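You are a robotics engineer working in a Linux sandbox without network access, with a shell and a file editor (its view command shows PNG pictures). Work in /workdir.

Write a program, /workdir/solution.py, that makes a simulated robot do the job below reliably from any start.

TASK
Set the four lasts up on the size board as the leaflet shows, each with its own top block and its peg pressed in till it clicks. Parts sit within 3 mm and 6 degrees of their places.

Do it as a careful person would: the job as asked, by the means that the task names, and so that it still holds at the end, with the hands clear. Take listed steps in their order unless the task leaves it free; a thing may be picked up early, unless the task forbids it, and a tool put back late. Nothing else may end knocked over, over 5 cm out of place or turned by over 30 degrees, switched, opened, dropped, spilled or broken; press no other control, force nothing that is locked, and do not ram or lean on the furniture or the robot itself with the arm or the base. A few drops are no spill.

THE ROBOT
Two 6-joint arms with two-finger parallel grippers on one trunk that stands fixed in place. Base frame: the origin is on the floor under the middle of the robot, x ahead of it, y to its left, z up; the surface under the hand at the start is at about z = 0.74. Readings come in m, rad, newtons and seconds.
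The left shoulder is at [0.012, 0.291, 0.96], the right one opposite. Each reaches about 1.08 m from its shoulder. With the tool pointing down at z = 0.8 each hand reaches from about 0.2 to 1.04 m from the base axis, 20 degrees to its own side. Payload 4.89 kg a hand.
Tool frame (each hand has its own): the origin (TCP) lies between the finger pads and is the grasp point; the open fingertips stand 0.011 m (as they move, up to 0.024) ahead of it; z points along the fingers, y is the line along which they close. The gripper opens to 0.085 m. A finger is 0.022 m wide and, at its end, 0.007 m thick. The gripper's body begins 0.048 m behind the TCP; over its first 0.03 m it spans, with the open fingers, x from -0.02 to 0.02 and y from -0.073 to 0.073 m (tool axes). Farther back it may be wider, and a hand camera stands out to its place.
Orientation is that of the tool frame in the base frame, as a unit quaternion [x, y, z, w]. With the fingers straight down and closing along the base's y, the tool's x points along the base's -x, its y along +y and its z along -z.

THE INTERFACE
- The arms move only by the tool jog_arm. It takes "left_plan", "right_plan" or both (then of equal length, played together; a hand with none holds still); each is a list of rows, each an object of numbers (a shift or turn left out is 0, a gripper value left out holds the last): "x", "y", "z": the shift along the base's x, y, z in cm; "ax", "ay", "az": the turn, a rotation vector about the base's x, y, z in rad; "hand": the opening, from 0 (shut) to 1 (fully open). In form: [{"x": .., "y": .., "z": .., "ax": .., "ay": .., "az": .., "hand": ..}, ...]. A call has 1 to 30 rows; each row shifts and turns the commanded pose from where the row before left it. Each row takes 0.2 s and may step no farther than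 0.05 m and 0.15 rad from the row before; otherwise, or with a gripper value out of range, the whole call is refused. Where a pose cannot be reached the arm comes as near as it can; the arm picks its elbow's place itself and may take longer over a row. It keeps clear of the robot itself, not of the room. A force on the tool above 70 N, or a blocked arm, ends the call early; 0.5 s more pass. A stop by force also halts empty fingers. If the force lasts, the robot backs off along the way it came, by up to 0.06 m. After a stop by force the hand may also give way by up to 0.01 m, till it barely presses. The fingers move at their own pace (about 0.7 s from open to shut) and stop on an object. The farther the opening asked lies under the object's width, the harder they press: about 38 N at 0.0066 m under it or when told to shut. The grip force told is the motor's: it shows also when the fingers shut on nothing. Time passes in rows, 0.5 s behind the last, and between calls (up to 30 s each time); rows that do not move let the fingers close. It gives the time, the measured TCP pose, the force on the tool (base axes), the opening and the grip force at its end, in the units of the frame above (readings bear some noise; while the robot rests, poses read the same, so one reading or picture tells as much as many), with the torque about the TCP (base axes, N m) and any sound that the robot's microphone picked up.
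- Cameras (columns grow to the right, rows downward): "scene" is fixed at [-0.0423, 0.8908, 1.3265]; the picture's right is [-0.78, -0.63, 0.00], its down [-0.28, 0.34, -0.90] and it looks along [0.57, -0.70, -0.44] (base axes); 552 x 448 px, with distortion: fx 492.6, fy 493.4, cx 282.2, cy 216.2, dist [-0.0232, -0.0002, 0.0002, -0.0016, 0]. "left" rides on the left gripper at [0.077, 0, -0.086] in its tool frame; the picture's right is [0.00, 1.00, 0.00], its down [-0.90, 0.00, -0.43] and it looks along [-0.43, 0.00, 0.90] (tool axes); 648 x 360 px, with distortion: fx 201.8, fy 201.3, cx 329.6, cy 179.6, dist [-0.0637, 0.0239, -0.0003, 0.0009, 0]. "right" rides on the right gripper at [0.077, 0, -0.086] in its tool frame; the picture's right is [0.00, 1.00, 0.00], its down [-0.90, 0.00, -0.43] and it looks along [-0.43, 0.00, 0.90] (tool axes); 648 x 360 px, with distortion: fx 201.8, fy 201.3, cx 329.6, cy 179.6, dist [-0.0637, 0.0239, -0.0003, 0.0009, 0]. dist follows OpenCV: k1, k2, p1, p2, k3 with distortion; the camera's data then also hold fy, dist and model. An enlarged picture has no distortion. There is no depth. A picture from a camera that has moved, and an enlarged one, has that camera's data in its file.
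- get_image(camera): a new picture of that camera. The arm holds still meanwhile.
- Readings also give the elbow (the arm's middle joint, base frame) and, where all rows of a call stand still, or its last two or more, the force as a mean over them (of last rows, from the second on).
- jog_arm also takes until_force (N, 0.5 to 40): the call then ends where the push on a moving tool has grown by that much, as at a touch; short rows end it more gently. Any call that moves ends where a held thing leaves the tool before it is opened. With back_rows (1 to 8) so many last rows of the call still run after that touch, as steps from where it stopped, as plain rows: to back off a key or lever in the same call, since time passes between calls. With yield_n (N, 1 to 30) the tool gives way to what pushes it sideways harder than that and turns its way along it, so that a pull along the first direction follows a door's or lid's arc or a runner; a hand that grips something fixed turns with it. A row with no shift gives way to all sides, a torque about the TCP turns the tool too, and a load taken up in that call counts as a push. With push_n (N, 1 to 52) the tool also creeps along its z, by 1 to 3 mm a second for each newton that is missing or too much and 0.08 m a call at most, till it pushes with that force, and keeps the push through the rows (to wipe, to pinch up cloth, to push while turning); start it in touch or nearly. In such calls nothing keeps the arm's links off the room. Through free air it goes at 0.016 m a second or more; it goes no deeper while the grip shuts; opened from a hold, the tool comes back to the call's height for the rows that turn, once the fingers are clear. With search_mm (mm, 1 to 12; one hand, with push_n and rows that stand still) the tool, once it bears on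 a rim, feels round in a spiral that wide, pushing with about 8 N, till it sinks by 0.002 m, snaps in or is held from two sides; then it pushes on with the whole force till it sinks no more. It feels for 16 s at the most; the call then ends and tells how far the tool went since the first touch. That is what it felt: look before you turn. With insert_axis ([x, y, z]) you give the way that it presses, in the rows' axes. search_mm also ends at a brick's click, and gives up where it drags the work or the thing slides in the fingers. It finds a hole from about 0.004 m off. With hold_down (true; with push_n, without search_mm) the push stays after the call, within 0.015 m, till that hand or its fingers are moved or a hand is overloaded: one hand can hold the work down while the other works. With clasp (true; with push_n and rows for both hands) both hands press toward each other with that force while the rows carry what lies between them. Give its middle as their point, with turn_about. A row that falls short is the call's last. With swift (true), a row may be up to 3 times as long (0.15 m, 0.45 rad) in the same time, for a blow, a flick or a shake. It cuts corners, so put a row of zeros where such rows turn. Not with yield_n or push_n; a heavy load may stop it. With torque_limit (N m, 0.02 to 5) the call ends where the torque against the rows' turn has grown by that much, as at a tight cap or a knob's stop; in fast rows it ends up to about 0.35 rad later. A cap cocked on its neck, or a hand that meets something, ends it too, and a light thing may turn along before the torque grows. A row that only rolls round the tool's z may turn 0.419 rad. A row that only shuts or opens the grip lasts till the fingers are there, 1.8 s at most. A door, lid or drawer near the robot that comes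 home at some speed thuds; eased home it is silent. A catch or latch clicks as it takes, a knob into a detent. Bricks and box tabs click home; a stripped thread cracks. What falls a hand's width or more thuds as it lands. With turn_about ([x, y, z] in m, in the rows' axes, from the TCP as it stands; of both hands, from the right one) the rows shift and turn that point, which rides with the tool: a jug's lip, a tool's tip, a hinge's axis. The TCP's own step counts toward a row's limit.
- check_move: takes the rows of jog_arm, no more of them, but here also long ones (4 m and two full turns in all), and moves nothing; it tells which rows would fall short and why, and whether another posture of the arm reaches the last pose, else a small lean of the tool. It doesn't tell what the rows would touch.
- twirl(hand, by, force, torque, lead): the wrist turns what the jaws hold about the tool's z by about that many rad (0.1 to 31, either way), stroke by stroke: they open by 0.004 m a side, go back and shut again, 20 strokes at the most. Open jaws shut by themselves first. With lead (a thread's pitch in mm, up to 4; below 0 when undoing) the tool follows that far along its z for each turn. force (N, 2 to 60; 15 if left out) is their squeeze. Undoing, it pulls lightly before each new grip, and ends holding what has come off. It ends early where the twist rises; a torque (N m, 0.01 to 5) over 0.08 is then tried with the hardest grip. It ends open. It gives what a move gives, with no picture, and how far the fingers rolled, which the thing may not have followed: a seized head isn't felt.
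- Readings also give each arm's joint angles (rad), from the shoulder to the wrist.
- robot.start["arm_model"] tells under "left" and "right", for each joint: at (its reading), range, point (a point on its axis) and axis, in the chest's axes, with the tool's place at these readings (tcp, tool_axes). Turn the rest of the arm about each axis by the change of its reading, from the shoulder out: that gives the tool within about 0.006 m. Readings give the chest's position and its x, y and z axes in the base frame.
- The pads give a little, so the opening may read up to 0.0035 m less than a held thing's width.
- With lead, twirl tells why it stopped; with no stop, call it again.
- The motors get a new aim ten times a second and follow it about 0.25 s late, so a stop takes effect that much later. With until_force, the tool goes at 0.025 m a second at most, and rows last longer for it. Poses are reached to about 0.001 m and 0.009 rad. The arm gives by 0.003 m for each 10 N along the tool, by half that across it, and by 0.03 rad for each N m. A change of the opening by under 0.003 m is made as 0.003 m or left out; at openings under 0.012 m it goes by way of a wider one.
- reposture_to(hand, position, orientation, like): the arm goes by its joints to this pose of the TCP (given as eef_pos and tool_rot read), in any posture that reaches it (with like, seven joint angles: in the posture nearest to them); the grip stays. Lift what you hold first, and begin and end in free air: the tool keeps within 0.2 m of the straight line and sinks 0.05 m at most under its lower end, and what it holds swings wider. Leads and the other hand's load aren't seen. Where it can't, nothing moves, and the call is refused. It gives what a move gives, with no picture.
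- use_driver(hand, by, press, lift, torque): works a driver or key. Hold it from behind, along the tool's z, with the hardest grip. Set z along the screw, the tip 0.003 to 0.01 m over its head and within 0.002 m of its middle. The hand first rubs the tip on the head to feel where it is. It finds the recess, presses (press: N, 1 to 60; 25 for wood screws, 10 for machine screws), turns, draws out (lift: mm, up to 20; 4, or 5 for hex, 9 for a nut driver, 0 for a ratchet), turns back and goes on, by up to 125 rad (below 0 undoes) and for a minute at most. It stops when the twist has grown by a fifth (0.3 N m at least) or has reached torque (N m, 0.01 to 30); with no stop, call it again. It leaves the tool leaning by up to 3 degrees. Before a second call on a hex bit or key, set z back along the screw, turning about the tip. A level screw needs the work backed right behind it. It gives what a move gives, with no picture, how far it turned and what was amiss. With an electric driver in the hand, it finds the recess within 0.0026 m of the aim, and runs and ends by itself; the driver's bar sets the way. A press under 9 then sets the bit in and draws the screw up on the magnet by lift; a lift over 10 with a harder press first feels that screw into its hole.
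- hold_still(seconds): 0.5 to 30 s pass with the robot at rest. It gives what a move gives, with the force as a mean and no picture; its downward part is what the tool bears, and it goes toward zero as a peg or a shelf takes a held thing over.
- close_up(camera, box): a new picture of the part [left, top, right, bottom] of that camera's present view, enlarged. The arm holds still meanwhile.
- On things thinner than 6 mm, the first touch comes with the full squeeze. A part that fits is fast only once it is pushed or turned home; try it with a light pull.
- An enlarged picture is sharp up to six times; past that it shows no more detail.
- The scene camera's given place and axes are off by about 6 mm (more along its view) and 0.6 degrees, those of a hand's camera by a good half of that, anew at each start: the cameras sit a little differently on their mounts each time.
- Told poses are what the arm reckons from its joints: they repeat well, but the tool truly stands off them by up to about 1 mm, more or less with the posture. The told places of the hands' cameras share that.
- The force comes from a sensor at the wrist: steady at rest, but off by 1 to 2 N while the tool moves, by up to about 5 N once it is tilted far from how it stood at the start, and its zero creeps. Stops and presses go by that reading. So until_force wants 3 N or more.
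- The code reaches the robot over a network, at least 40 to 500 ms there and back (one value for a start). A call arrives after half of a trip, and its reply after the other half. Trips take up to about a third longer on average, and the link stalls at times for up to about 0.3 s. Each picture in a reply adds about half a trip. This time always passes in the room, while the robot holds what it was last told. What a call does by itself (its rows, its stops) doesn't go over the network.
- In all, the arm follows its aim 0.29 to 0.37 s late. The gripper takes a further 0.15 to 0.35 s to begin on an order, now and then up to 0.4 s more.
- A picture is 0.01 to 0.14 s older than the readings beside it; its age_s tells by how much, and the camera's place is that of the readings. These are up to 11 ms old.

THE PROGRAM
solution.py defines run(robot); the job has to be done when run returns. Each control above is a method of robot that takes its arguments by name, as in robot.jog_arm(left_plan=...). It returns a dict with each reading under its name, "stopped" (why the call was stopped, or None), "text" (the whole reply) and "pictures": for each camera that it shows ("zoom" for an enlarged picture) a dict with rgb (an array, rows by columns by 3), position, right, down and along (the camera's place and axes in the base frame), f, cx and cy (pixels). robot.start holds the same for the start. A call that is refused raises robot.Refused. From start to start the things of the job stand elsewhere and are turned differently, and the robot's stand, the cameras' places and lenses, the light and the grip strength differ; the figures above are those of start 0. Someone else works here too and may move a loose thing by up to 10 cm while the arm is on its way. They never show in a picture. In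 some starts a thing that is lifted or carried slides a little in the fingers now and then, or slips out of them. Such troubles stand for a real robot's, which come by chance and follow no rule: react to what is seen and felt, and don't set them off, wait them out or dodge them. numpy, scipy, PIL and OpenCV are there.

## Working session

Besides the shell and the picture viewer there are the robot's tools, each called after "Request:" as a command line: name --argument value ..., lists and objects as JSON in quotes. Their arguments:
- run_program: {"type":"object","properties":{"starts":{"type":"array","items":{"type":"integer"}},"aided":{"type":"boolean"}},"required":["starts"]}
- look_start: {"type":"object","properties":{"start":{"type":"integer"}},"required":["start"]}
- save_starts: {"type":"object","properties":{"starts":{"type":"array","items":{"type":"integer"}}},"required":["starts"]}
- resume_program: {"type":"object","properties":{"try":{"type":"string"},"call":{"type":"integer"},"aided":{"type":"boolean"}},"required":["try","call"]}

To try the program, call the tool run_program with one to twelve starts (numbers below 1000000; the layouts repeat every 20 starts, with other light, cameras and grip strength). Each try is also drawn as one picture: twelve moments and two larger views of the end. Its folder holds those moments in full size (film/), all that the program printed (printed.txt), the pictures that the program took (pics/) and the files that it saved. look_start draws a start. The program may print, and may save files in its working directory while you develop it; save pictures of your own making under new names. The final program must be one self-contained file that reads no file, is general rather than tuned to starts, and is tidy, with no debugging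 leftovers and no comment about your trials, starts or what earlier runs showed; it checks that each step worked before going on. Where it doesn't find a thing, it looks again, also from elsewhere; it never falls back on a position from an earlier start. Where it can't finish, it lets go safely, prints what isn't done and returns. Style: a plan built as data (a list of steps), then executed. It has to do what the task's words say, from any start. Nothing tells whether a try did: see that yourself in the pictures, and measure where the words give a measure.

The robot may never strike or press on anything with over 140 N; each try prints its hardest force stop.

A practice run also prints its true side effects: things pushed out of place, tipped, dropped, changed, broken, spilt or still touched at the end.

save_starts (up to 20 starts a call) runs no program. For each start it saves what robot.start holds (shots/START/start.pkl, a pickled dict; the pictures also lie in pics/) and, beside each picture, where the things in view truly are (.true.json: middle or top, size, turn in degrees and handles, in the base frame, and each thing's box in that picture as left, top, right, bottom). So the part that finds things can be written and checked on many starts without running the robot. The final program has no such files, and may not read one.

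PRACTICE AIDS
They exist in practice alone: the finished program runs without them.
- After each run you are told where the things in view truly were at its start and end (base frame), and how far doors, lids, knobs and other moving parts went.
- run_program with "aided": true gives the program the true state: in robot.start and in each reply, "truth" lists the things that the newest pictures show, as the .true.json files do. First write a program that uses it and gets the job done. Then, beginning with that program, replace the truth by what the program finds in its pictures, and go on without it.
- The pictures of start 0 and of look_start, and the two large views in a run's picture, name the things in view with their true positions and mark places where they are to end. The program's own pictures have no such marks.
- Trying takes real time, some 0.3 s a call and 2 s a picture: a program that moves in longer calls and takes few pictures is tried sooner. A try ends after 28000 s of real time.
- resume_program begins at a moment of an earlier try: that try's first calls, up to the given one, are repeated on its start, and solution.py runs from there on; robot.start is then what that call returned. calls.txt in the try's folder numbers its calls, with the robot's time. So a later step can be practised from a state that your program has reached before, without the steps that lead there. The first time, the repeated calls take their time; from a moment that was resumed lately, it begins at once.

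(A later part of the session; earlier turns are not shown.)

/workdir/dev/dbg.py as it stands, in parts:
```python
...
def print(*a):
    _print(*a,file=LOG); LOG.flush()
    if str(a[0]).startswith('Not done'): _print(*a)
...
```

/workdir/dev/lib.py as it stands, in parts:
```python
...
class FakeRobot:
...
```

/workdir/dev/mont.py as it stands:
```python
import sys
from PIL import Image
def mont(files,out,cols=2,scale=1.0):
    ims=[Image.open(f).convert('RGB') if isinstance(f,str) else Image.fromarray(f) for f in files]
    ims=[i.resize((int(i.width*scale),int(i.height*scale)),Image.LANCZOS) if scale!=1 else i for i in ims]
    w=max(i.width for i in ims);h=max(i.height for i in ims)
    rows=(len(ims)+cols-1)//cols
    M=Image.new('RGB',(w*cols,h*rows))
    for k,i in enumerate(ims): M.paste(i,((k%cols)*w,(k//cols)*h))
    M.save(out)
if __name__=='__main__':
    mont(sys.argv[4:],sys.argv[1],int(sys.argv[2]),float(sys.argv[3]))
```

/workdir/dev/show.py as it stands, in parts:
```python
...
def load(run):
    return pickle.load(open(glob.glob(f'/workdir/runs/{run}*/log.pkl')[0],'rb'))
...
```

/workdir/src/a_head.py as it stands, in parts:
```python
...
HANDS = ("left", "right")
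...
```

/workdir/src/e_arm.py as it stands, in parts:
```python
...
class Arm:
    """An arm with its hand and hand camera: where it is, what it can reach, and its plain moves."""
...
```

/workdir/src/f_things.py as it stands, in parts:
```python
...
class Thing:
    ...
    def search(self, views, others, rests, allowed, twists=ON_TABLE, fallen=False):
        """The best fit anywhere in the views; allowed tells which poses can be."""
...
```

```bash
cd /workdir && cat src/c_view.py src/d_fit.py
```

```text
# ---------------------------------------------------------------- pictures

TABLE_COLOUR = np.array([100, 84.5, 73])


def soft(value, threshold, width):
    return np.clip((value - threshold) / width + 0.5, 0, 1)


def disc_kernel(size):
    return cv2.getStructuringElement(cv2.MORPH_ELLIPSE, (size, size))


def colour_balance(view):
    """The gains that give the bare table, which fills the upper part of a wide view, its own colour."""
    width, height = view.size
    return TABLE_COLOUR / np.median(view.rgb[:height // 2, width // 8:-width // 8], axis=(0, 1))


class View:
    """An undistorted picture with its camera's pose, and maps (cues) of what its pixels show."""

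    def __init__(self, picture, mount=np.eye(4), balance=(1, 1, 1)):
        axes = np.stack([picture[key] for key in ("right", "down", "along")], axis=1)
        self.told = frame(picture["position"], Rotation.from_matrix(axes).as_matrix())
        self.pose = self.told @ mount
        self.f, self.middle = picture["f"], np.array([picture["cx"], picture["cy"]])
        self.rgb = cv2.GaussianBlur(picture["rgb"].astype(np.float32), (0, 0), 0.7)
        self.size = np.array(self.rgb.shape[1::-1])
        self.balance = np.float32(balance)
        self.tool, self.fingers = np.eye(4), ()
        self.cues = {}

    @property
    def eye(self):
        return self.pose[:3, 3]

    def depth(self, points):
        return (points - self.eye) @ self.pose[:3, 2]

    def project(self, points):
        local = (points - self.eye) @ self.pose[:3, :3]
        return self.middle + self.f * local[..., :2] / np.maximum(local[..., 2:], 0.01)

    def on_plane(self, pixels, height):
        flat = (np.asarray(pixels) - self.middle) / self.f
        rays = flat @ self.pose[:3, :2].T + self.pose[:3, 2]
        return self.eye + rays * (height - self.eye[2]) / np.minimum(rays[..., 2:], -0.05)

    def shows(self, pixels):
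        return np.all((pixels > 2) & (pixels < self.size - 3), axis=-1)

    def behind_hand(self, points):
        back = inverse(self.tool)
        eye = place(back, self.eye)
        rays = place(back, points) - eye + 1e-9
        hidden = np.zeros(len(points), bool)
        for low, high in self.fingers:
            near, far = np.sort([(low - MM - eye) / rays, (high + MM - eye) / rays], axis=0)
            hidden |= (near.max(axis=1) < np.minimum(far.min(axis=1), 1)) & (far.min(axis=1) > 0)
        return hidden

    def pick(self, image, pixels):
        whole = np.clip(np.rint(pixels), 0, self.size - 1).astype(int)
        return image[whole[..., 1], whole[..., 0]]

    def sample(self, image, pixels):
        return cv2.remap(image, np.float32(pixels), None, cv2.INTER_LINEAR, borderMode=cv2.BORDER_REPLICATE)

    def patches(self, name):
        """The connected patches in which a cue is strong: the middle and the number of pixels of each."""
        masks = [np.uint8(self.cue(name) > 0.5)]
        if name == "white":    # a white head and its bright shaft run together; opening parts them
            size = int(1.2 * HEAD_RADIUS * self.f / np.linalg.norm(self.on_plane(self.size / 2, TABLE) - self.eye)) | 1
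            masks.append(cv2.morphologyEx(masks[0], cv2.MORPH_OPEN, disc_kernel(size)))
        found = []
        for mask in masks:
            _, _, stats, middles = cv2.connectedComponentsWithStats(mask)
            found += [(middle, count) for middle, count in zip(middles[1:], stats[1:, cv2.CC_STAT_AREA])
                      if count >= 12 and not any(np.linalg.norm(middle - other) < 2 for other, _ in found)]
        return found

    def cue(self, name):
        if not self.cues:
            r, g, b = np.moveaxis(np.log(self.rgb * self.balance + 6), 2, 0)
            light = (r + g + b) / 3
            spread = np.maximum(np.maximum(r, g), b) - np.minimum(np.minimum(r, g), b)
            self.cues = {
                "light": light * 1.5,
                "green": soft(np.minimum(g - r, g - b), 0.13, 0.2),
                "red": soft(np.minimum(r - g, r - b), 0.62, 0.25),
                "blue": soft(np.minimum(b - r, (b - g) * 1.5), 0.35, 0.25),
                "yellow": soft(g - b, 0.72, 0.25) * soft(r - g, -0.08, 0.1) * soft(g - r, -0.42, 0.1),
                "white": soft(-spread, -0.15, 0.1) * soft(light, 4.88, 0.2),
                "paper": soft(-spread, -0.19, 0.1) * soft(light, np.percentile(light[::4, ::4], 96) - 0.28, 0.1),
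                "steel": soft(-spread, -0.19, 0.1),
                "wood": soft(g - b, 0.24, 0.1) * soft(r - g, 0.05, 0.1),
            }
        return self.cues[name]

    def outline(self, shape, pose, spacing):
        """The shape's visible lines: points, their pixels, outward normals in the picture, cues,
        and whether each is on the silhouette."""
        eye = place(inverse(pose), self.eye)
        edge, fraction = shape.rim(eye, spacing)
        start, end = np.moveaxis(shape.points[shape.edges[edge]], 1, 0)
        points, tangents = start + fraction[:, None] * (end - start), unit(end - start)
        cues = shape.paints[shape.own_face[edge]]
        outward = unit(np.cross(eye - points, tangents))
        keep = shape.rimmed & ~shape.hides(eye, points - 0.7 * MM * outward + 3 * (points - eye), 0)
        points, tangents, cues, rim_count = points[keep], tangents[keep], cues[keep], keep.sum()
        if shape.marks:
            spots, along, normals, names = shape.marks
            keep = (np.einsum("ij,ij->i", normals, unit(eye - spots)) > 0.2) | ~normals.any(axis=1)
            keep &= ~shape.hides(eye, spots) & (np.linalg.norm(np.cross(along, unit(eye - spots)), axis=1) > 0.4)
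            points, tangents, cues = (np.concatenate(pair) for pair in (
                (points, spots[keep]), (tangents, along[keep]), (cues, names[keep])))
        pixels = self.project(place(pose, points))
        run = unit(self.project(place(pose, points + MM * tangents)) - pixels)
        return points, pixels, np.stack([-run[:, 1], run[:, 0]], axis=1), cues, np.arange(len(cues)) < rim_count

    def trace(self, pixels, normals, cues, reach):
        """For each pixel, how far along its normal the cue's edge lies (nan where there is none)."""
        steps = np.arange(-int(reach) - 4, int(reach) + 5)
        lines = pixels[:, None] + steps[None, :, None] * normals[:, None]
        colours = self.sample(self.rgb, lines)
        fall = np.zeros((len(pixels), len(steps) - 6))
        for name in set(cues):
            rows = cues == name
            if name in ("shade", "paper", "steel", "white", "wood"):
                logs = np.log(colours[rows] + 10)
                fall[rows] = 2.5 * np.abs(logs[:, 1:-5] + logs[:, 2:-4] - logs[:, 4:-2] - logs[:, 5:-1]).max(axis=2) / 2
                if name == "steel":    # its own edge is faint, and the edge of a glint has steel outside it, too
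                    fall[rows] = np.minimum(1.5 * fall[rows], 1 - 0.6 * self.sample(self.cue(name), lines[rows])[:, 5:-1] + 0.01 * fall[rows])
            else:
                value = self.sample(self.cue(name), lines[rows])
                fall[rows] = (value[:, :-6] + value[:, 1:-5] + value[:, 2:-4]
                              - value[:, 4:-2] - value[:, 5:-1] - value[:, 6:]) / 3
        peak = (fall[:, 1:-1] >= fall[:, :-2]) & (fall[:, 1:-1] >= fall[:, 2:])
        merit = np.minimum(fall[:, 1:-1], 1) * peak * (1 - 0.5 * (steps[4:-4] / (reach + 1)) ** 2)
        best, rows = merit.argmax(axis=1) + 4, np.arange(len(pixels))
        around = colours[rows[:, None], best[:, None] + np.arange(-3, 4)]
        change = around[:, 0] - around[:, -1]
        share = np.einsum("nkc,nc->nk", around - around[:, -1:], change) / ((change ** 2).sum(axis=1)[:, None] + 1)
        offset = steps[best] + np.clip(share, 0, 1).sum(axis=1) - 3.5
        found = (merit.max(axis=1) > 0.3) & self.shows(pixels + offset[:, None] * normals)
        return np.where(found, offset, np.nan)


# ---------------------------------------------------------------- fitting shapes to pictures

Edges = namedtuple("Edges", "points misses slopes expected seen pixel")
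Fit = namedtuple("Fit", "pose score seen")


def freedom(shifts, turns, axes=np.eye(3), lever=np.zeros(3)):
    """The twists that a fit may use: how far a thing may lie off along and about each of the axes.

    lever leads from the point about which it turns to its centre.
    """
    turns = np.diag(turns) @ axes.T
    return np.block([[np.diag(shifts) @ axes.T, np.zeros((3, 3))], [np.cross(turns, lever), turns]])


ON_TABLE = freedom((0.03, 0.03, 0), (0, 0, 0.5))
NEARLY_THERE = freedom((2 * MM, 2 * MM, 0), (0, 0, 0.01))
ANY_WAY = freedom((0.02, 0.02, 0.01), (0.3, 0.3, 0.5))


def behind(view, points, things):
    """Which of the points lie behind one of the things."""
    hidden = np.zeros(len(points), bool)
    for thing in things:
        back = inverse(thing.pose)
        eye, local = place(back, view.eye), place(back, points)
        near = np.linalg.norm(np.cross(unit(local - eye), thing.shape.centre - eye), axis=1) < thing.shape.radius
        if near.any():
            hidden[near] |= thing.shape.hides(eye, local[near])
    return hidden


def match_edges(view, shape, pose, reach, others=()):
    """Pairs the shape's lines with the picture's edges within reach. One green thing shows against
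    another by its shade alone; an edge of shade need not show at all, and one of steel may not."""
    pixel = max(view.depth(place(pose, shape.centre)), 0.05) / view.f
    points, pixels, normals, cues, on_rim = view.outline(shape, pose, max(3 * pixel, shape.radius / 28))
    points = place(pose, points)
    beyond = view.eye + 3 * (points + MM * normals @ view.pose[:3, :2].T - view.eye)
    green = [thing for thing in others if "green" in thing.shape.paints and "green" in shape.paints]
    cues = np.where(on_rim & behind(view, beyond, green), "shade", cues)
    keep = view.shows(pixels) & ~view.behind_hand(points) & ~behind(view, points, others)
    seen, offsets = keep.sum() / max(len(keep), 1), np.full(len(keep), np.nan)
    if keep.any():
        offsets[keep] = view.trace(pixels[keep], normals[keep], cues[keep], max(reach / pixel, 2))
    expected = np.select([~keep, ~np.isnan(offsets), cues == "shade", cues == "steel"], [0, 1, 0, 0.4], 1).sum()
    keep &= ~np.isnan(offsets)
    slant = np.einsum("ij,ij->i", normals, pixels - view.middle) / view.f
    slopes = normals @ view.pose[:3, :2].T - slant[:, None] * view.pose[:3, 2]
    return Edges(points[keep], (offsets * view.depth(points) / view.f)[keep], slopes[keep], expected, seen, pixel)


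def robust_solve(jacobian, misses, scale, so_far, trust):
    """The step, in units of the prior, that best closes the misses.

    Outliers count little, and all the misses together count as trust independent ones.
    """
    step = np.zeros(jacobian.shape[1])
    for width in (2 * scale, scale, scale, 0.6 * scale):
        weights = (1 + ((misses - jacobian @ step) / width) ** 2) ** -1.5 / (0.3 * MM) ** 2 * min(1, trust / len(misses))
        weighted = jacobian.T * weights
        step = np.linalg.solve(weighted @ jacobian + np.eye(len(step)), weighted @ misses - so_far)
    return step


def fit(shape, pose, views, twists, reaches, others):
    """Moves the shape onto the edges in the views.

    score: the share of its lines in sight that lie on one; seen: how many whole outlines' worth were in sight.
    """
    so_far = np.zeros(len(twists))
    for reach in reaches:
        centre = place(pose, shape.centre)
        matches = [match_edges(view, shape, pose, reach, others) for view in views]
        points, misses, slopes = (np.concatenate([match[k] for match in matches]) for k in range(3))
        if len(misses) < 8:
            return Fit(pose, 0.0, 0.0)
        pixel = max(match.pixel for match in matches)
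        jacobian = np.c_[slopes, np.cross(points - centre, slopes)] @ twists.T
        step = robust_solve(jacobian, misses, max(reach / 2, pixel), so_far, 20)
        so_far += step
        twist = step @ twists
        pose = shifted(turned(pose, twist[3:], centre), twist[:3])
    close = np.abs(misses - jacobian @ step) < max(0.7 * MM, 1.2 * pixel)
    return Fit(pose, close.sum() / (sum(match.expected for match in matches) + 3), sum(match.seen for match in matches))


def calibrate(shape, pose, views):
    """From views of a fixed shape: its pose, and the camera's true pose in its told one."""
    mount, so_far = np.eye(4), np.zeros(12)
    spread = np.r_[0.03, 0.03, 0, 0, 0, 0.2, 3 * [6 * MM], 3 * [0.01]]
    for reach in MM * np.array([12, 10, 6, 4, 2, 1.5, 1.5]):
        centre, rows, misses, expected = place(pose, shape.centre), [], [], 0
        for view in views:
            view.pose = view.told @ mount
            edges = match_edges(view, shape, pose, reach)
            points, slopes, axes = edges.points, edges.slopes, view.pose[:3, :3]
            rows.append(np.c_[slopes, np.cross(points - centre, slopes),
                              -slopes @ axes, -np.cross(points - view.eye, slopes) @ axes] * spread)
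            misses.append(edges.misses)
            expected += edges.expected
        misses = np.concatenate(misses)
        if len(misses) < 100:
            return Fit(pose, 0.0, 0.0), mount
        step = robust_solve(np.vstack(rows), misses, max(reach / 2, MM), so_far, 60)
        so_far += step
        step = step * spread
        pose = shifted(turned(pose, step[3:6], centre), step[:3])
        mount = mount @ frame(step[6:9], turn(step[9:]))
    return Fit(pose, np.sum(np.abs(misses) < 1.2 * MM) / expected, 1.0), mount


def guesses(view, shape, paint, rest, others=()):
    """Likely poses of a shape at rest, from the patches of one of its paints: (likeness, pose) each."""
    spins = frame(), *(frame(rotation=turn(angle * Z)) for angle in np.radians(np.arange(5, 360, 5)))
    poses = np.array(spins) @ rest
    skins, normals = (np.einsum("yij,nj->yni", poses[:, :3, :3], vectors)
                      for vectors in (shape.skin, shape.normals[shape.skin_face]))
    skins += poses[:, None, :3, 3]
    paints = shape.paints[shape.skin_face]
    height = skins[0, paints == paint, 2].mean()

    def footprint(origins, name):
        """Where the skin points of one paint fall in the picture, and how many pixels each covers."""
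        points = skins[:, paints == name] + origins[:, None]
        facing = np.maximum(np.einsum("ynd,ynd->yn", normals[:, paints == name], view.eye - points), 1e-6)
        return view.project(points), facing * view.f ** 2 / np.abs(view.depth(points)) ** 3 * shape.areas.sum() / len(paints)

    found = []
    for middle, count in view.patches(paint):
        spot = view.on_plane(middle, height)
        origins = (spot - skins[:, paints == paint].mean(axis=1)) * (1, 1, 0)
        pixels, areas = footprint(origins, paint)
        if not areas.sum(axis=1).min() / 4 < count < 2 * areas.sum(axis=1).max() or behind(view, spot[None], others)[0]:
            continue
        for _ in range(2):
            origins += spot - view.on_plane(np.einsum("yn,ynd->yd", areas, pixels) / areas.sum(axis=1)[:, None], height)
            pixels, areas = footprint(origins, paint)
        likeness = np.ones(len(poses))
        for name in set(paints):
            pixels, areas = footprint(origins, name)
            covered = (np.where(view.shows(pixels), view.pick(view.cue(name), pixels), 0.4) * areas).sum(axis=1)
            likeness *= 0.1 + covered / (areas.sum(axis=1) + (name == paint) * np.maximum(count - covered, 0))
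        peaks = np.flatnonzero(likeness >= np.maximum(np.roll(likeness, 1), np.roll(likeness, -1)))
        found += [(likeness[k], shifted(poses[k], origins[k])) for k in peaks[np.argsort(-likeness[peaks])][:4]]
    return found
```

```bash
cd /workdir && cat dev/dbg.py dev/drop.py dev/d1.py dev/probe.py dev/story.py dev/state.py dev/build.py dev/ed.py; ls runs/020_start63; head -c 1500 runs/020_start63/printed.txt
```

```text
import pickle,time,sys
np.set_printoptions(suppress=True,precision=2,linewidth=200)
REC=[]; QUIET=[0]; LOG=open('dbg.txt','w'); _print=print; LAST={}
def print(*a):
    _print(*a,file=LOG); LOG.flush()
    if str(a[0]).startswith('Not done'): _print(*a)
class Proxy:
    def __init__(s,r): s._r=r
    def __getattr__(s,k):
        v=getattr(s._r,k)
        if k in('close_up','jog_arm','hold_still'):
            def f(*a,**kw):
                r=v(*a,**kw); LAST['n']=LAST.get('n',0)+1; LAST['t']=r.get('t',LAST.get('t'))
                if k=='close_up': LAST['truth']=r.get('truth')
                if 'push_n' in kw: print('  push',kw['push_n'],[round(r[h+'_eef_pos'][2]*1000,1) for h in HANDS if h+'_plan' in kw])
                return r
            return f
        return v
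def d6(a,b):
    d=difference(a,b); return np.r_[d[:3]*1000,np.degrees(d[3:])].round(1)
def s6(a,b): return ' '.join('%g'%(x+0) for x in d6(a,b))
_pic=Arm.picture
_vi=View.__init__
def vi(self,picture,*a): _vi(self,picture,*a); self.raw=picture['rgb']; self.n=None
View.__init__=vi
def picture(self,points):
    before=self.pose
    v=_pic(self,points); v.n=len(REC); REC.append(dict(side=self.side,pic=dict(rgb=cv2.imencode('.png',np.uint8(v.raw))[1],position=v.told[:3,3],right=v.told[:3,0],down=v.told[:3,1],along=v.told[:3,2],f=v.f,cx=v.middle[0],cy=v.middle[1]),tool=v.tool,opening=self.opening,mount=self.mount,balance=self.balance,hold=self.hold,load=self.load and self.load.name,poses=[t.pose for t in [JOB.board,JOB.leaflet]+JOB.loose],fitted=[t.fitted for t in [JOB.board,JOB.leaflet]+JOB.loose],truth=LAST.get('truth'),fits=[],track=d6(before,self.pose),call=LAST['n'])); return v
Arm.picture=picture
_re=Thing.refit
def refit(self,pose,views,others,twists=ON_TABLE,reach=None,shape=None):
    f=_re(self,pose,views,others,twists,reach,shape); who=sys._getframe(1).f_code.co_name
    if who in('confirm','take_aim'):
        REC[views[0].n]['fits'].append((who,self.name,pose,f.pose)); print('  #%d %s %s %.2f %.2f'%(views[0].n,who,self.name.split()[-1],f.score,f.seen),s6(pose,f.pose))
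    if who in('refit','seated','<genexpr>'): QUIET.append((f,pose,self))
    return f
Thing.refit=refit
_mh=Job.measure_hold
def mh(self,arm,*a):
    h=arm.hold; del QUIET[:]
    view,shown=_mh(self,arm,*a)
    c=frame(place(inverse(h),(0,0,0.013))); REC[view.n]['fits'].append(('hold',arm.load.name,arm.pose@h,arm.pose@arm.hold))
    print('  #%d hold %.2f/%.2f'%(view.n,QUIET[0][0].score,max(q[0].score for q in QUIET)),s6(h@c,arm.hold@c),'open %.1f'%(arm.opening*1000),'' if shown else 'UNSEEN')
    return view,shown
Job.measure_hold=mh
_se=Workplace.seated
def se(self,part,views):
    del QUIET[:]; r=_se(self,part,views)
    own=[q for q in QUIET if q[2] is part]
    if own:
        f,seat,_=max(own,key=lambda q:q[0].score); c=frame(part.shape.centre)
        if f.seen>0:
            print('  #%d seated %s %s base %.2f own %.2f'%(views[0].n,part.name,r or 'NO',QUIET[0][0].score,f.score),s6(seat@c,f.pose@c))
            for v in views: REC[v.n]['fits'].append(('seated',part.name,seat,f.pose))
    return r
Workplace.seated=se
_feel=Arm.feel_down
def feel(self,depth,*a,**k):
    p=self.pose; t=_feel(self,depth,*a,**k); who=sys._getframe(1).f_code.co_name
    if who!='pick_up' or t: print('  feel',who,t,'left %.1f'%((depth+self.pose[2,3]-p[2,3])*1000),self.force)
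    return t
Arm.feel_down=feel
_note=Arm.note
def note(self,reply):
    _note(self,reply)
    for line in reply['text'].splitlines():
        if 'heard' in line: print('  SOUND',line[:100],repr(reply.get('heard')))
    if reply['stopped'] and 'as much as was asked' not in reply['stopped']: print('  STOP',reply['stopped'][:90],self.pose[:3,3],'t',reply['t'])
Arm.note=note
_pu=Job.pick_up
def pu(self,part,pick):
    g=pick.grip; print('==',part.name,pick.arm.side,'cost %.1f tilt %d cam %s w %.0f'%(pick.cost,np.degrees(angle_between((part.pose@g.onto)[:3,2],-Z)),'t' if g.held[0,0]>0 else 'h',g.width*1000),part.centre.round(3),'t',LAST['t'],'call',LAST['n'])
    return _pu(self,part,pick)
Job.pick_up=pu
_find=Workplace.find
def find(self,thing,views,fallen=False):
    r=_find(self,thing,views,fallen)
    if fallen or not r or sys._getframe(1).f_code.co_name=='review':
        print('  find',thing.name,r,[v.n for v in views],(thing.centre.round(3).tolist(),'up',thing.pose[2,:3]) if r else '')
        if r:
            for v in views: REC[v.n]['fits'].append(('find',thing.name,thing.pose,thing.pose))
    return r
Workplace.find=find
_wi=Workplace.__init__
def wi(self,robot):
    global JOB; JOB=self; _wi(self,robot)
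Workplace.__init__=wi
_run=run
def run(robot):
    try: _run(Proxy(robot))
    finally: pickle.dump(REC,open('log.pkl','wb'))

# forced drops, for practice only
import zlib
DROPPED=set(); _pi=Job.put_in
def put_in(self,arm,release):
    global RNG
    if not DROPPED: RNG=np.random.default_rng(zlib.crc32(np.uint8(arm.wide.rgb).tobytes()))
    part=arm.load
    if part.name not in DROPPED and RNG.random()<DROP[type(part).__name__]:
        DROPPED.add(part.name)
        goal=part.base.pose@frame(part.STATIONS[0])@part.seat@inverse(part.home)@release@inverse(arm.hold)
        self.make_way_for(arm); rel=self.relief(part); route=best_route(arm,goal,arm.opening,self.board,rel)
        for _ in range(50):
            p=route[int(RNG.uniform(*WHERE)*len(route))]; a=RNG.random()*6.3; 
            p=turned(shifted(p,RNG.uniform(*HIGH)*Z),RNG.uniform(*TILT)*np.array([np.cos(a),np.sin(a),0]),p[:3,3])
            if arm.reaches(p) and rel.room(arm.bulk(p,arm.opening+0.02))>=2 and arm.bulk(p,0.05)[:,2].min()>TABLE+0.01: break
        else: return _pi(self,arm,release)
        self.travel(arm,p); print('  DROP',part.name,p[:3,3].round(2)); arm.open_to(arm.opening+0.02)
        raise Setback('forced')
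    DROPPED.add(part.name)
    return _pi(self,arm,release)
Job.put_in=put_in
DROP={'Last':0.7,'Block':0.7,'Peg':0.0}; WHERE=(0,0.5); HIGH=(0.02,0.08); TILT=(0.5,1.0)
def run(robot):
    import pickle
    arms=[Arm(robot,s) for s in HANDS]
    for arm in arms: arm.go(frame((0.33, 0.55 * arm.outward, 1.08), DOWN))
    rng=np.random.default_rng(1); out=[]; arm=arms[0]; shown=set()
    for i in range(900):
        while True:
            a=rng.random()*6.3; t=rng.random()*1.1*(rng.random()<0.7)
            p=arm.rolled(np.array([rng.uniform(0.1,0.55),rng.uniform(-0.45,0.7),rng.uniform(0.76,1.1)]),np.array([np.sin(t)*np.cos(a),np.sin(t)*np.sin(a),-np.cos(t)]),rng.uniform(-2.8,2.8))
            if arm.reaches(p): break
        mid=arm.rolled(np.array([0.6,0.3,1.0]),-Z,arm.roll(p)/2); m2=arm.rolled(np.array([0.65,p[1,3],p[2,3]]),p[:3,2],arm.roll(p))
        try: r=robot.check_move(left_plan=arm.rows([mid,m2,p]))
        except robot.Refused as e: r={'text':'REFUSED '+str(e)}
        out.append((p,r['text']))
        key=r['text'][:25]
        if key not in shown and len(shown)<4: shown.add(key); print({k:v for k,v in r.items() if k!='pictures'})
    pickle.dump(out,open('probe.pkl','wb'))
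import sys,glob,re
for d in sorted(sum((glob.glob(f'/workdir/runs/{a}*') for a in sys.argv[1:]),[])):
    print('#####',d.split('/')[-1]); parts=[]; 
    for l in open(d+'/dbg.txt'):
        l=l.rstrip().replace('top block','block'); w=l.split(); s=None
        if l.startswith('=='):
            if not parts or parts[-1][0]!=w[1:3]: parts.append([w[1:3],[],False])
            s='[%s c%s t%s %s w%s @%s]'%(w[3][0],w[5],w[7],w[9],w[11],w[-1])
        elif not parts: parts.append([['start'],[l[:80]],True]); continue
        elif w[0]=='DROP': s='DROP'
        elif w[0]=='STOP': s='SLIP' if 'left the tool' in l else 'STOP(%s)'%l[30:90]
        elif w[0]=='find':
            m=re.match(r'\s*find (.*) (True|False) \[(\d+).*?\]( \(\[(.*?)\], .up., array\(\[(.*?)\]\)\))?',l)
            s='%s#%s'%('' if m[1].split()==parts[-1][0] else m[1],m[3])+('(%s up %s)'%(' '.join('%.2f'%float(x) if i<2 else x.strip() for i,x in enumerate(m[5].split(','))),' '.join('%g'%(round(float(x),1)+0) for x in m[6].split(','))) if m[4] else ':no')
        elif w[0]=='Setback:' and 'forced' not in l and 'left the tool' not in l: s='!'+l[9:75]
        elif w[0]=='feel' and w[1]=='put_down': s='down%.0f'%float(w[4])+('' if w[2]=='True' else 'F')
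        elif w[0]=='feel' and w[1]=='put_in' and float(w[4])>(15 if parts[-1][0][-1]=='peg' else 5.2): s='miss%.0f'%float(w[4])
        elif w[0]=='feel' and w[1]=='pick_up': s='touch%.0f'%float(w[4])
        elif 'UNSEEN' in l: s='unseen'+w[0]
        elif len(w)>2 and w[1]=='hold' and (max(abs(float(x)) for x in w[3:6])>3 or max(abs(float(x)) for x in w[6:9])>5): s='slid%s(%s)'%(w[0],' '.join(w[3:9]))
        elif len(w)>2 and w[1]=='seated' and 'NO' in w and float(w[w.index('own')+1])>0.45: s='unseated%s(%s)'%(w[0],' '.join(w[2:4]+w[w.index('own')+1:]))
        if s:
            parts[-1][1].append(s); parts[-1][2]|=not l.startswith('==')
    for n,ev,odd in parts:
        if odd: print(' '.join(n)+':',*ev)
import sys
sys.path.insert(0,'/workdir/dev')
from show import *
def job_at(run,k,start):
    L=load(run); r=L[k]; R=FakeRobot(start); job=Job(R)
    for t,p,f in zip([job.board,job.leaflet]+job.loose,r['poses'],r['fitted']): t.pose,t.fitted=p,f
    for arm in job.arms:
        if arm.side==r['side']: arm.pose=r['tool']; arm.opening=r['opening']; arm.mount=r['mount']
        else: arm.pose=frame((0.33, 0.55 * arm.outward, 1.08), DOWN)
    return job,L
import glob,sys
parts=[open(f).read().strip('\n') for f in sorted(glob.glob('/workdir/src/*.py'))]+[open(f).read().strip('\n') for f in sys.argv[1:]]
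open('/workdir/solution.py','w').write('\n\n\n'.join(parts)+'\n')
def sub(path,old,new):
    path='/workdir/src/'+path if '/' not in path else path
    s=open(path).read(); assert s.count(old)==1,(path,old[:60],s.count(old)); open(path,'w').write(s.replace(old,new))
calls.txt
film
film.png
pics
printed.txt
probe.pkl
solution.py
{'stopped': None, 'text': 'left hand would fall short: row 2, 3 (row 2: joint 3 at its end (1 is at the shoulder); short by 0.084 m and 0.262 rad; another posture of the arm reaches the last pose)', 'left hand would fall short': 'row 2, 3 (row 2: joint 3 at its end (1 is at the shoulder); short by 0.084 m and 0.262 rad; another posture of the arm reaches the last pose)', 'truth': [{'name': 'red-toed last', 'centre': [0.802, -0.274, 0.77], 'size': [0.15, 0.059, 0.06], 'yaw': 136.0, 'tilt': 0, 'foot_top_z': [0.74, 0.8]}, {'name': 'red-striped top block', 'centre': [0.787, 0.414, 0.758], 'size': [0.048, 0.042, 0.035], 'yaw': 44.0, 'tilt': 0, 'foot_top_z': [0.74, 0.775]}, {'name': 'yellow-toed last', 'centre': [0.506, 0.339, 0.773], 'size': [0.163, 0.064, 0.065], 'yaw': 2.0, 'tilt': 0, 'foot_top_z': [0.74, 0.805]}, {'name': 'yellow-striped top block', 'centre': [0.646, -0.431, 0.759], 'size': [0.052, 0.045, 0.038], 'yaw': -150.0, 'tilt': 0, 'foot_top_z': [0.74, 0.778]}, {'name': 'blue-toed last', 'centre': [0.492, -0.224, 0.775], 'size': [0.176, 0.069, 0.07], 'yaw': -167.0, 'tilt': 0, 'foot_top_z': [0.74, 0.81]}, {'name': 'blue-striped top block', 'centre': [0.611, 0.618, 0.761], 'size': [0.057, 0.049, 0.041], 'yaw': 85.0, 'tilt': 0, 'foot_top_z': [0.74, 0.781]}, {'name': 'white-toed last', 'centre': [0.605, 0.431, 0.778], 'size': [0.189, 0.074, 0.076], 'yaw': -2.0, 'tilt': 0, 'foot_top_z': [0.74, 0.816]}, {'name': 'white-striped top block', 'centre':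 [0.666, -0.24, 0.762], 'size
```

```bash
cd /workdir && cat dev/lib.py dev/show.py | head -80; cat > /tmp/pr.py <<'EOF'
import sys,pickle,collections,re
sys.path.insert(0,'/workdir/dev')
from show import *
out=pickle.load(open('/workdir/runs/020_start63/probe.pkl','rb'))
R=FakeRobot(3); arms=[Arm(R,s) for s in HANDS]; arm=arms[0]
c=collections.Counter()
rows=[]
for p,t in out:
    m=re.search(r'row 3: ([^;]*)',t) or re.search(r'row 2: ([^;]*)',t)
    why=m[1] if m else t[:40]
    r3='3' in (re.search(r'short: row ([\d, ]+)',t) or ['',''])[1]
    c[why,r3]+=1
    rows.append((p,why,r3))
for k,v in c.most_common(): print(v,k)
print(arm.base,arms[1].base,arm.span,arm.tool_link,arm.wrist_link,arm.offset)
EOF
python3 /tmp/pr.py
```

```text
import glob,sys,pickle,time
sys.path.insert(0,'/workdir/dev')
from mont import mont
for _f in sorted(glob.glob('/workdir/src/*.py')): exec(compile(open(_f).read(),_f,'exec'))
np.set_printoptions(suppress=True,linewidth=200,precision=4)
def draw(view,items,gain=None,im=None):
    if im is None:
        im=view.rgb; im=np.clip(im*(gain or 110/np.median(im.max(2))*0.9),0,255).astype(np.uint8)
    for shape,pose in items:
        e=match_edges(view,shape,pose,1.5*MM)
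        for p in view.outline(shape,pose,max(3*e.pixel,shape.radius/28))[1]: cv2.circle(im,(int(p[0]*8),int(p[1]*8)),6,(255,0,255),-1,cv2.LINE_AA,3)
        for p,q in zip(view.project(e.points),e.misses):
            cv2.circle(im,(int(p[0]*8),int(p[1]*8)),8,(255,0,255) if np.isnan(q) else (255,255,0) if abs(q)<max(0.7*MM,1.2*e.pixel) else (255,0,0),-1,cv2.LINE_AA,3)
    return im
import json
def start_views(s,cams=('left','right')):
    d=pickle.load(open(f'/workdir/shots/{s}/start.pkl','rb')); out=[]
    for h in cams:
        p=dict(d['pictures'][h]); K=np.array([[p['f'],0,p['cx']],[0,p['fy'],p['cy']],[0,0,1]]); K2=np.array([[p['f']*.96,0,p['cx']],[0,p['f']*.96,p['cy']],[0,0,1]])
        p['rgb']=cv2.undistort(p['rgb'],K,np.array(p['dist']),None,K2); p['f']*=.96
        v=View(p)
        if h!='scene': v.tool=frame(d[h+'_eef_pos'],Rotation.from_quat(d[h+'_tool_rot']).as_matrix()); v.fingers=finger_boxes(0.085)
        out.append(v)
    return out
def truth(s):
    T={}
    for c in ['scene','left','right']:
        for t in json.load(open(f'/workdir/shots/{s%20}/pics/000_{c}.true.json'))['things']: T[tname(t)]=t
    return T
def tname(t):
    n=t['name']
    if 'peg' in n: return {60:'red',63:'yellow',66:'blue',69:'white'}[round(t['size'][2]*1000)]+' peg'
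    if 'leaflet' in n: return 'leaflet'
    return n.split('-')[0]+(' last' if 'toed' in n else ' block')
class FakeRobot:
    def __init__(s,n): s.start=pickle.load(open(f'/workdir/shots/{n%20}/start.pkl','rb'))
def load_survey(path):
    L=pickle.load(open(path,'rb')); out={}
    for h in HANDS:
        R=[l for l in L if l['side']==h]; bal=colour_balance(View(R[0]['pic']))
        for l in R:
            v=l['v']=View(l['pic'],np.eye(4),bal); v.tool=l['tool']; v.fingers=finger_boxes(l['opening']); v.tag=l['tag']; v.side=h
        out[h]=[l['v'] for l in R]
    return out
def board_seed(v,B):
    px=v.patches('wood')[0]; (cx,cy),size,ang=cv2.minAreaRect(np.float32(v.on_plane(px,TABLE+BOARD_SIZE[2])[:,:2])); fits=[]
    for k in range(4):
        R=turn(Z*(np.radians(ang)+k*np.pi/2)); fits.append(fit(B,frame(np.r_[cx,cy,TABLE]-R[:,0]*BOARD_SIZE[0]/2,R),[v],reaches=(20,12,8,5,3)))
    return max(fits,key=lambda f:f.score)
def board_seed(v,B):
    G=sorted(guesses(v,B,'wood',frame(TABLE*Z)),key=lambda g:-g[0])[:4]
    return max([fit(B,p,[v],reaches=(25,15,10,6,4,3)) for _,p in G],key=lambda f:f.score)
class Th:
    def __init__(s,name,shape,paint,rests): s.name,s.shape,s.paint,s.rests,s.pose=name,shape,paint,rests,None
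def all_things():
    up=frame(TABLE*Z); T=[Th('leaflet',leaflet_shape(),'paper',[up])]
    T+=[Th(c+' last',last_shape(c),c,[up]) for c in COLOURS]
    T+=[Th('holder',holder_shape(),'wood',[up]) for _ in 'ab']
    T+=[Th(c+' block',block_shape(c),c,[frame((TABLE-SCALE[c]*SEAT)*Z)]) for c in COLOURS]
    for c in COLOURS:
        L=shaft_length(c); sh=peg_shape(c); R=turn(Y*(np.pi/2-np.arctan2(HEAD_RADIUS-SHAFT_RADIUS,L-3.5*MM)))
        T.append(Th(c+' peg',sh,c,[frame((TABLE+HOLDER_FLOOR+L)*Z),frame((TABLE-(sh.points@R.T)[:,2].min())*Z,R)]))
    return T
def true_err(t,pose,tr):
    P=t.shape.points; mid=place(pose,(P.min(0)+P.max(0))/2); d=np.linalg.norm(mid-tr['centre'])*1000
    if 'peg' in t.name: return d,0
    return d,np.degrees(wrap(heading(pose[:3,0])-np.radians(tr['yaw']+(90 if t.name=='leaflet' else 0))))
def survey_set(n):
    D=pickle.load(open('/workdir/dev/prep.pkl','rb'))[n]; S=load_survey('/workdir/'+D['path'])
    for h in HANDS:
        for v in S[h]: v.pose=v.told@D['M'][h]
    return S,[v for h in HANDS for v in S[h] if v.tag in('survey','leaflet')],D['P']

def block_shape(c): return block_shapes(c)[0]
import sys
sys.path.insert(0,'/workdir/dev')
from lib import *
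class RT:
    pass
SH={}
670 ('every row is in reach', False)
98 ('joint 3 at its end (1 is at the shoulder)', True)
54 ("the arm would meet the robot's body", True)
40 ('the arm would meet the other arm', True)
35 ('joint 3 at its end (1 is at the shoulder)', False)
3 ('joint 6 at its end (1 is at the shoulder)', True)
[0.0601 0.4199 0.96  ] [ 0.0601 -0.4201  0.96  ] 0.8170532569688215 0.24203615 0.09998888000000004 -0.13400747999999998
```

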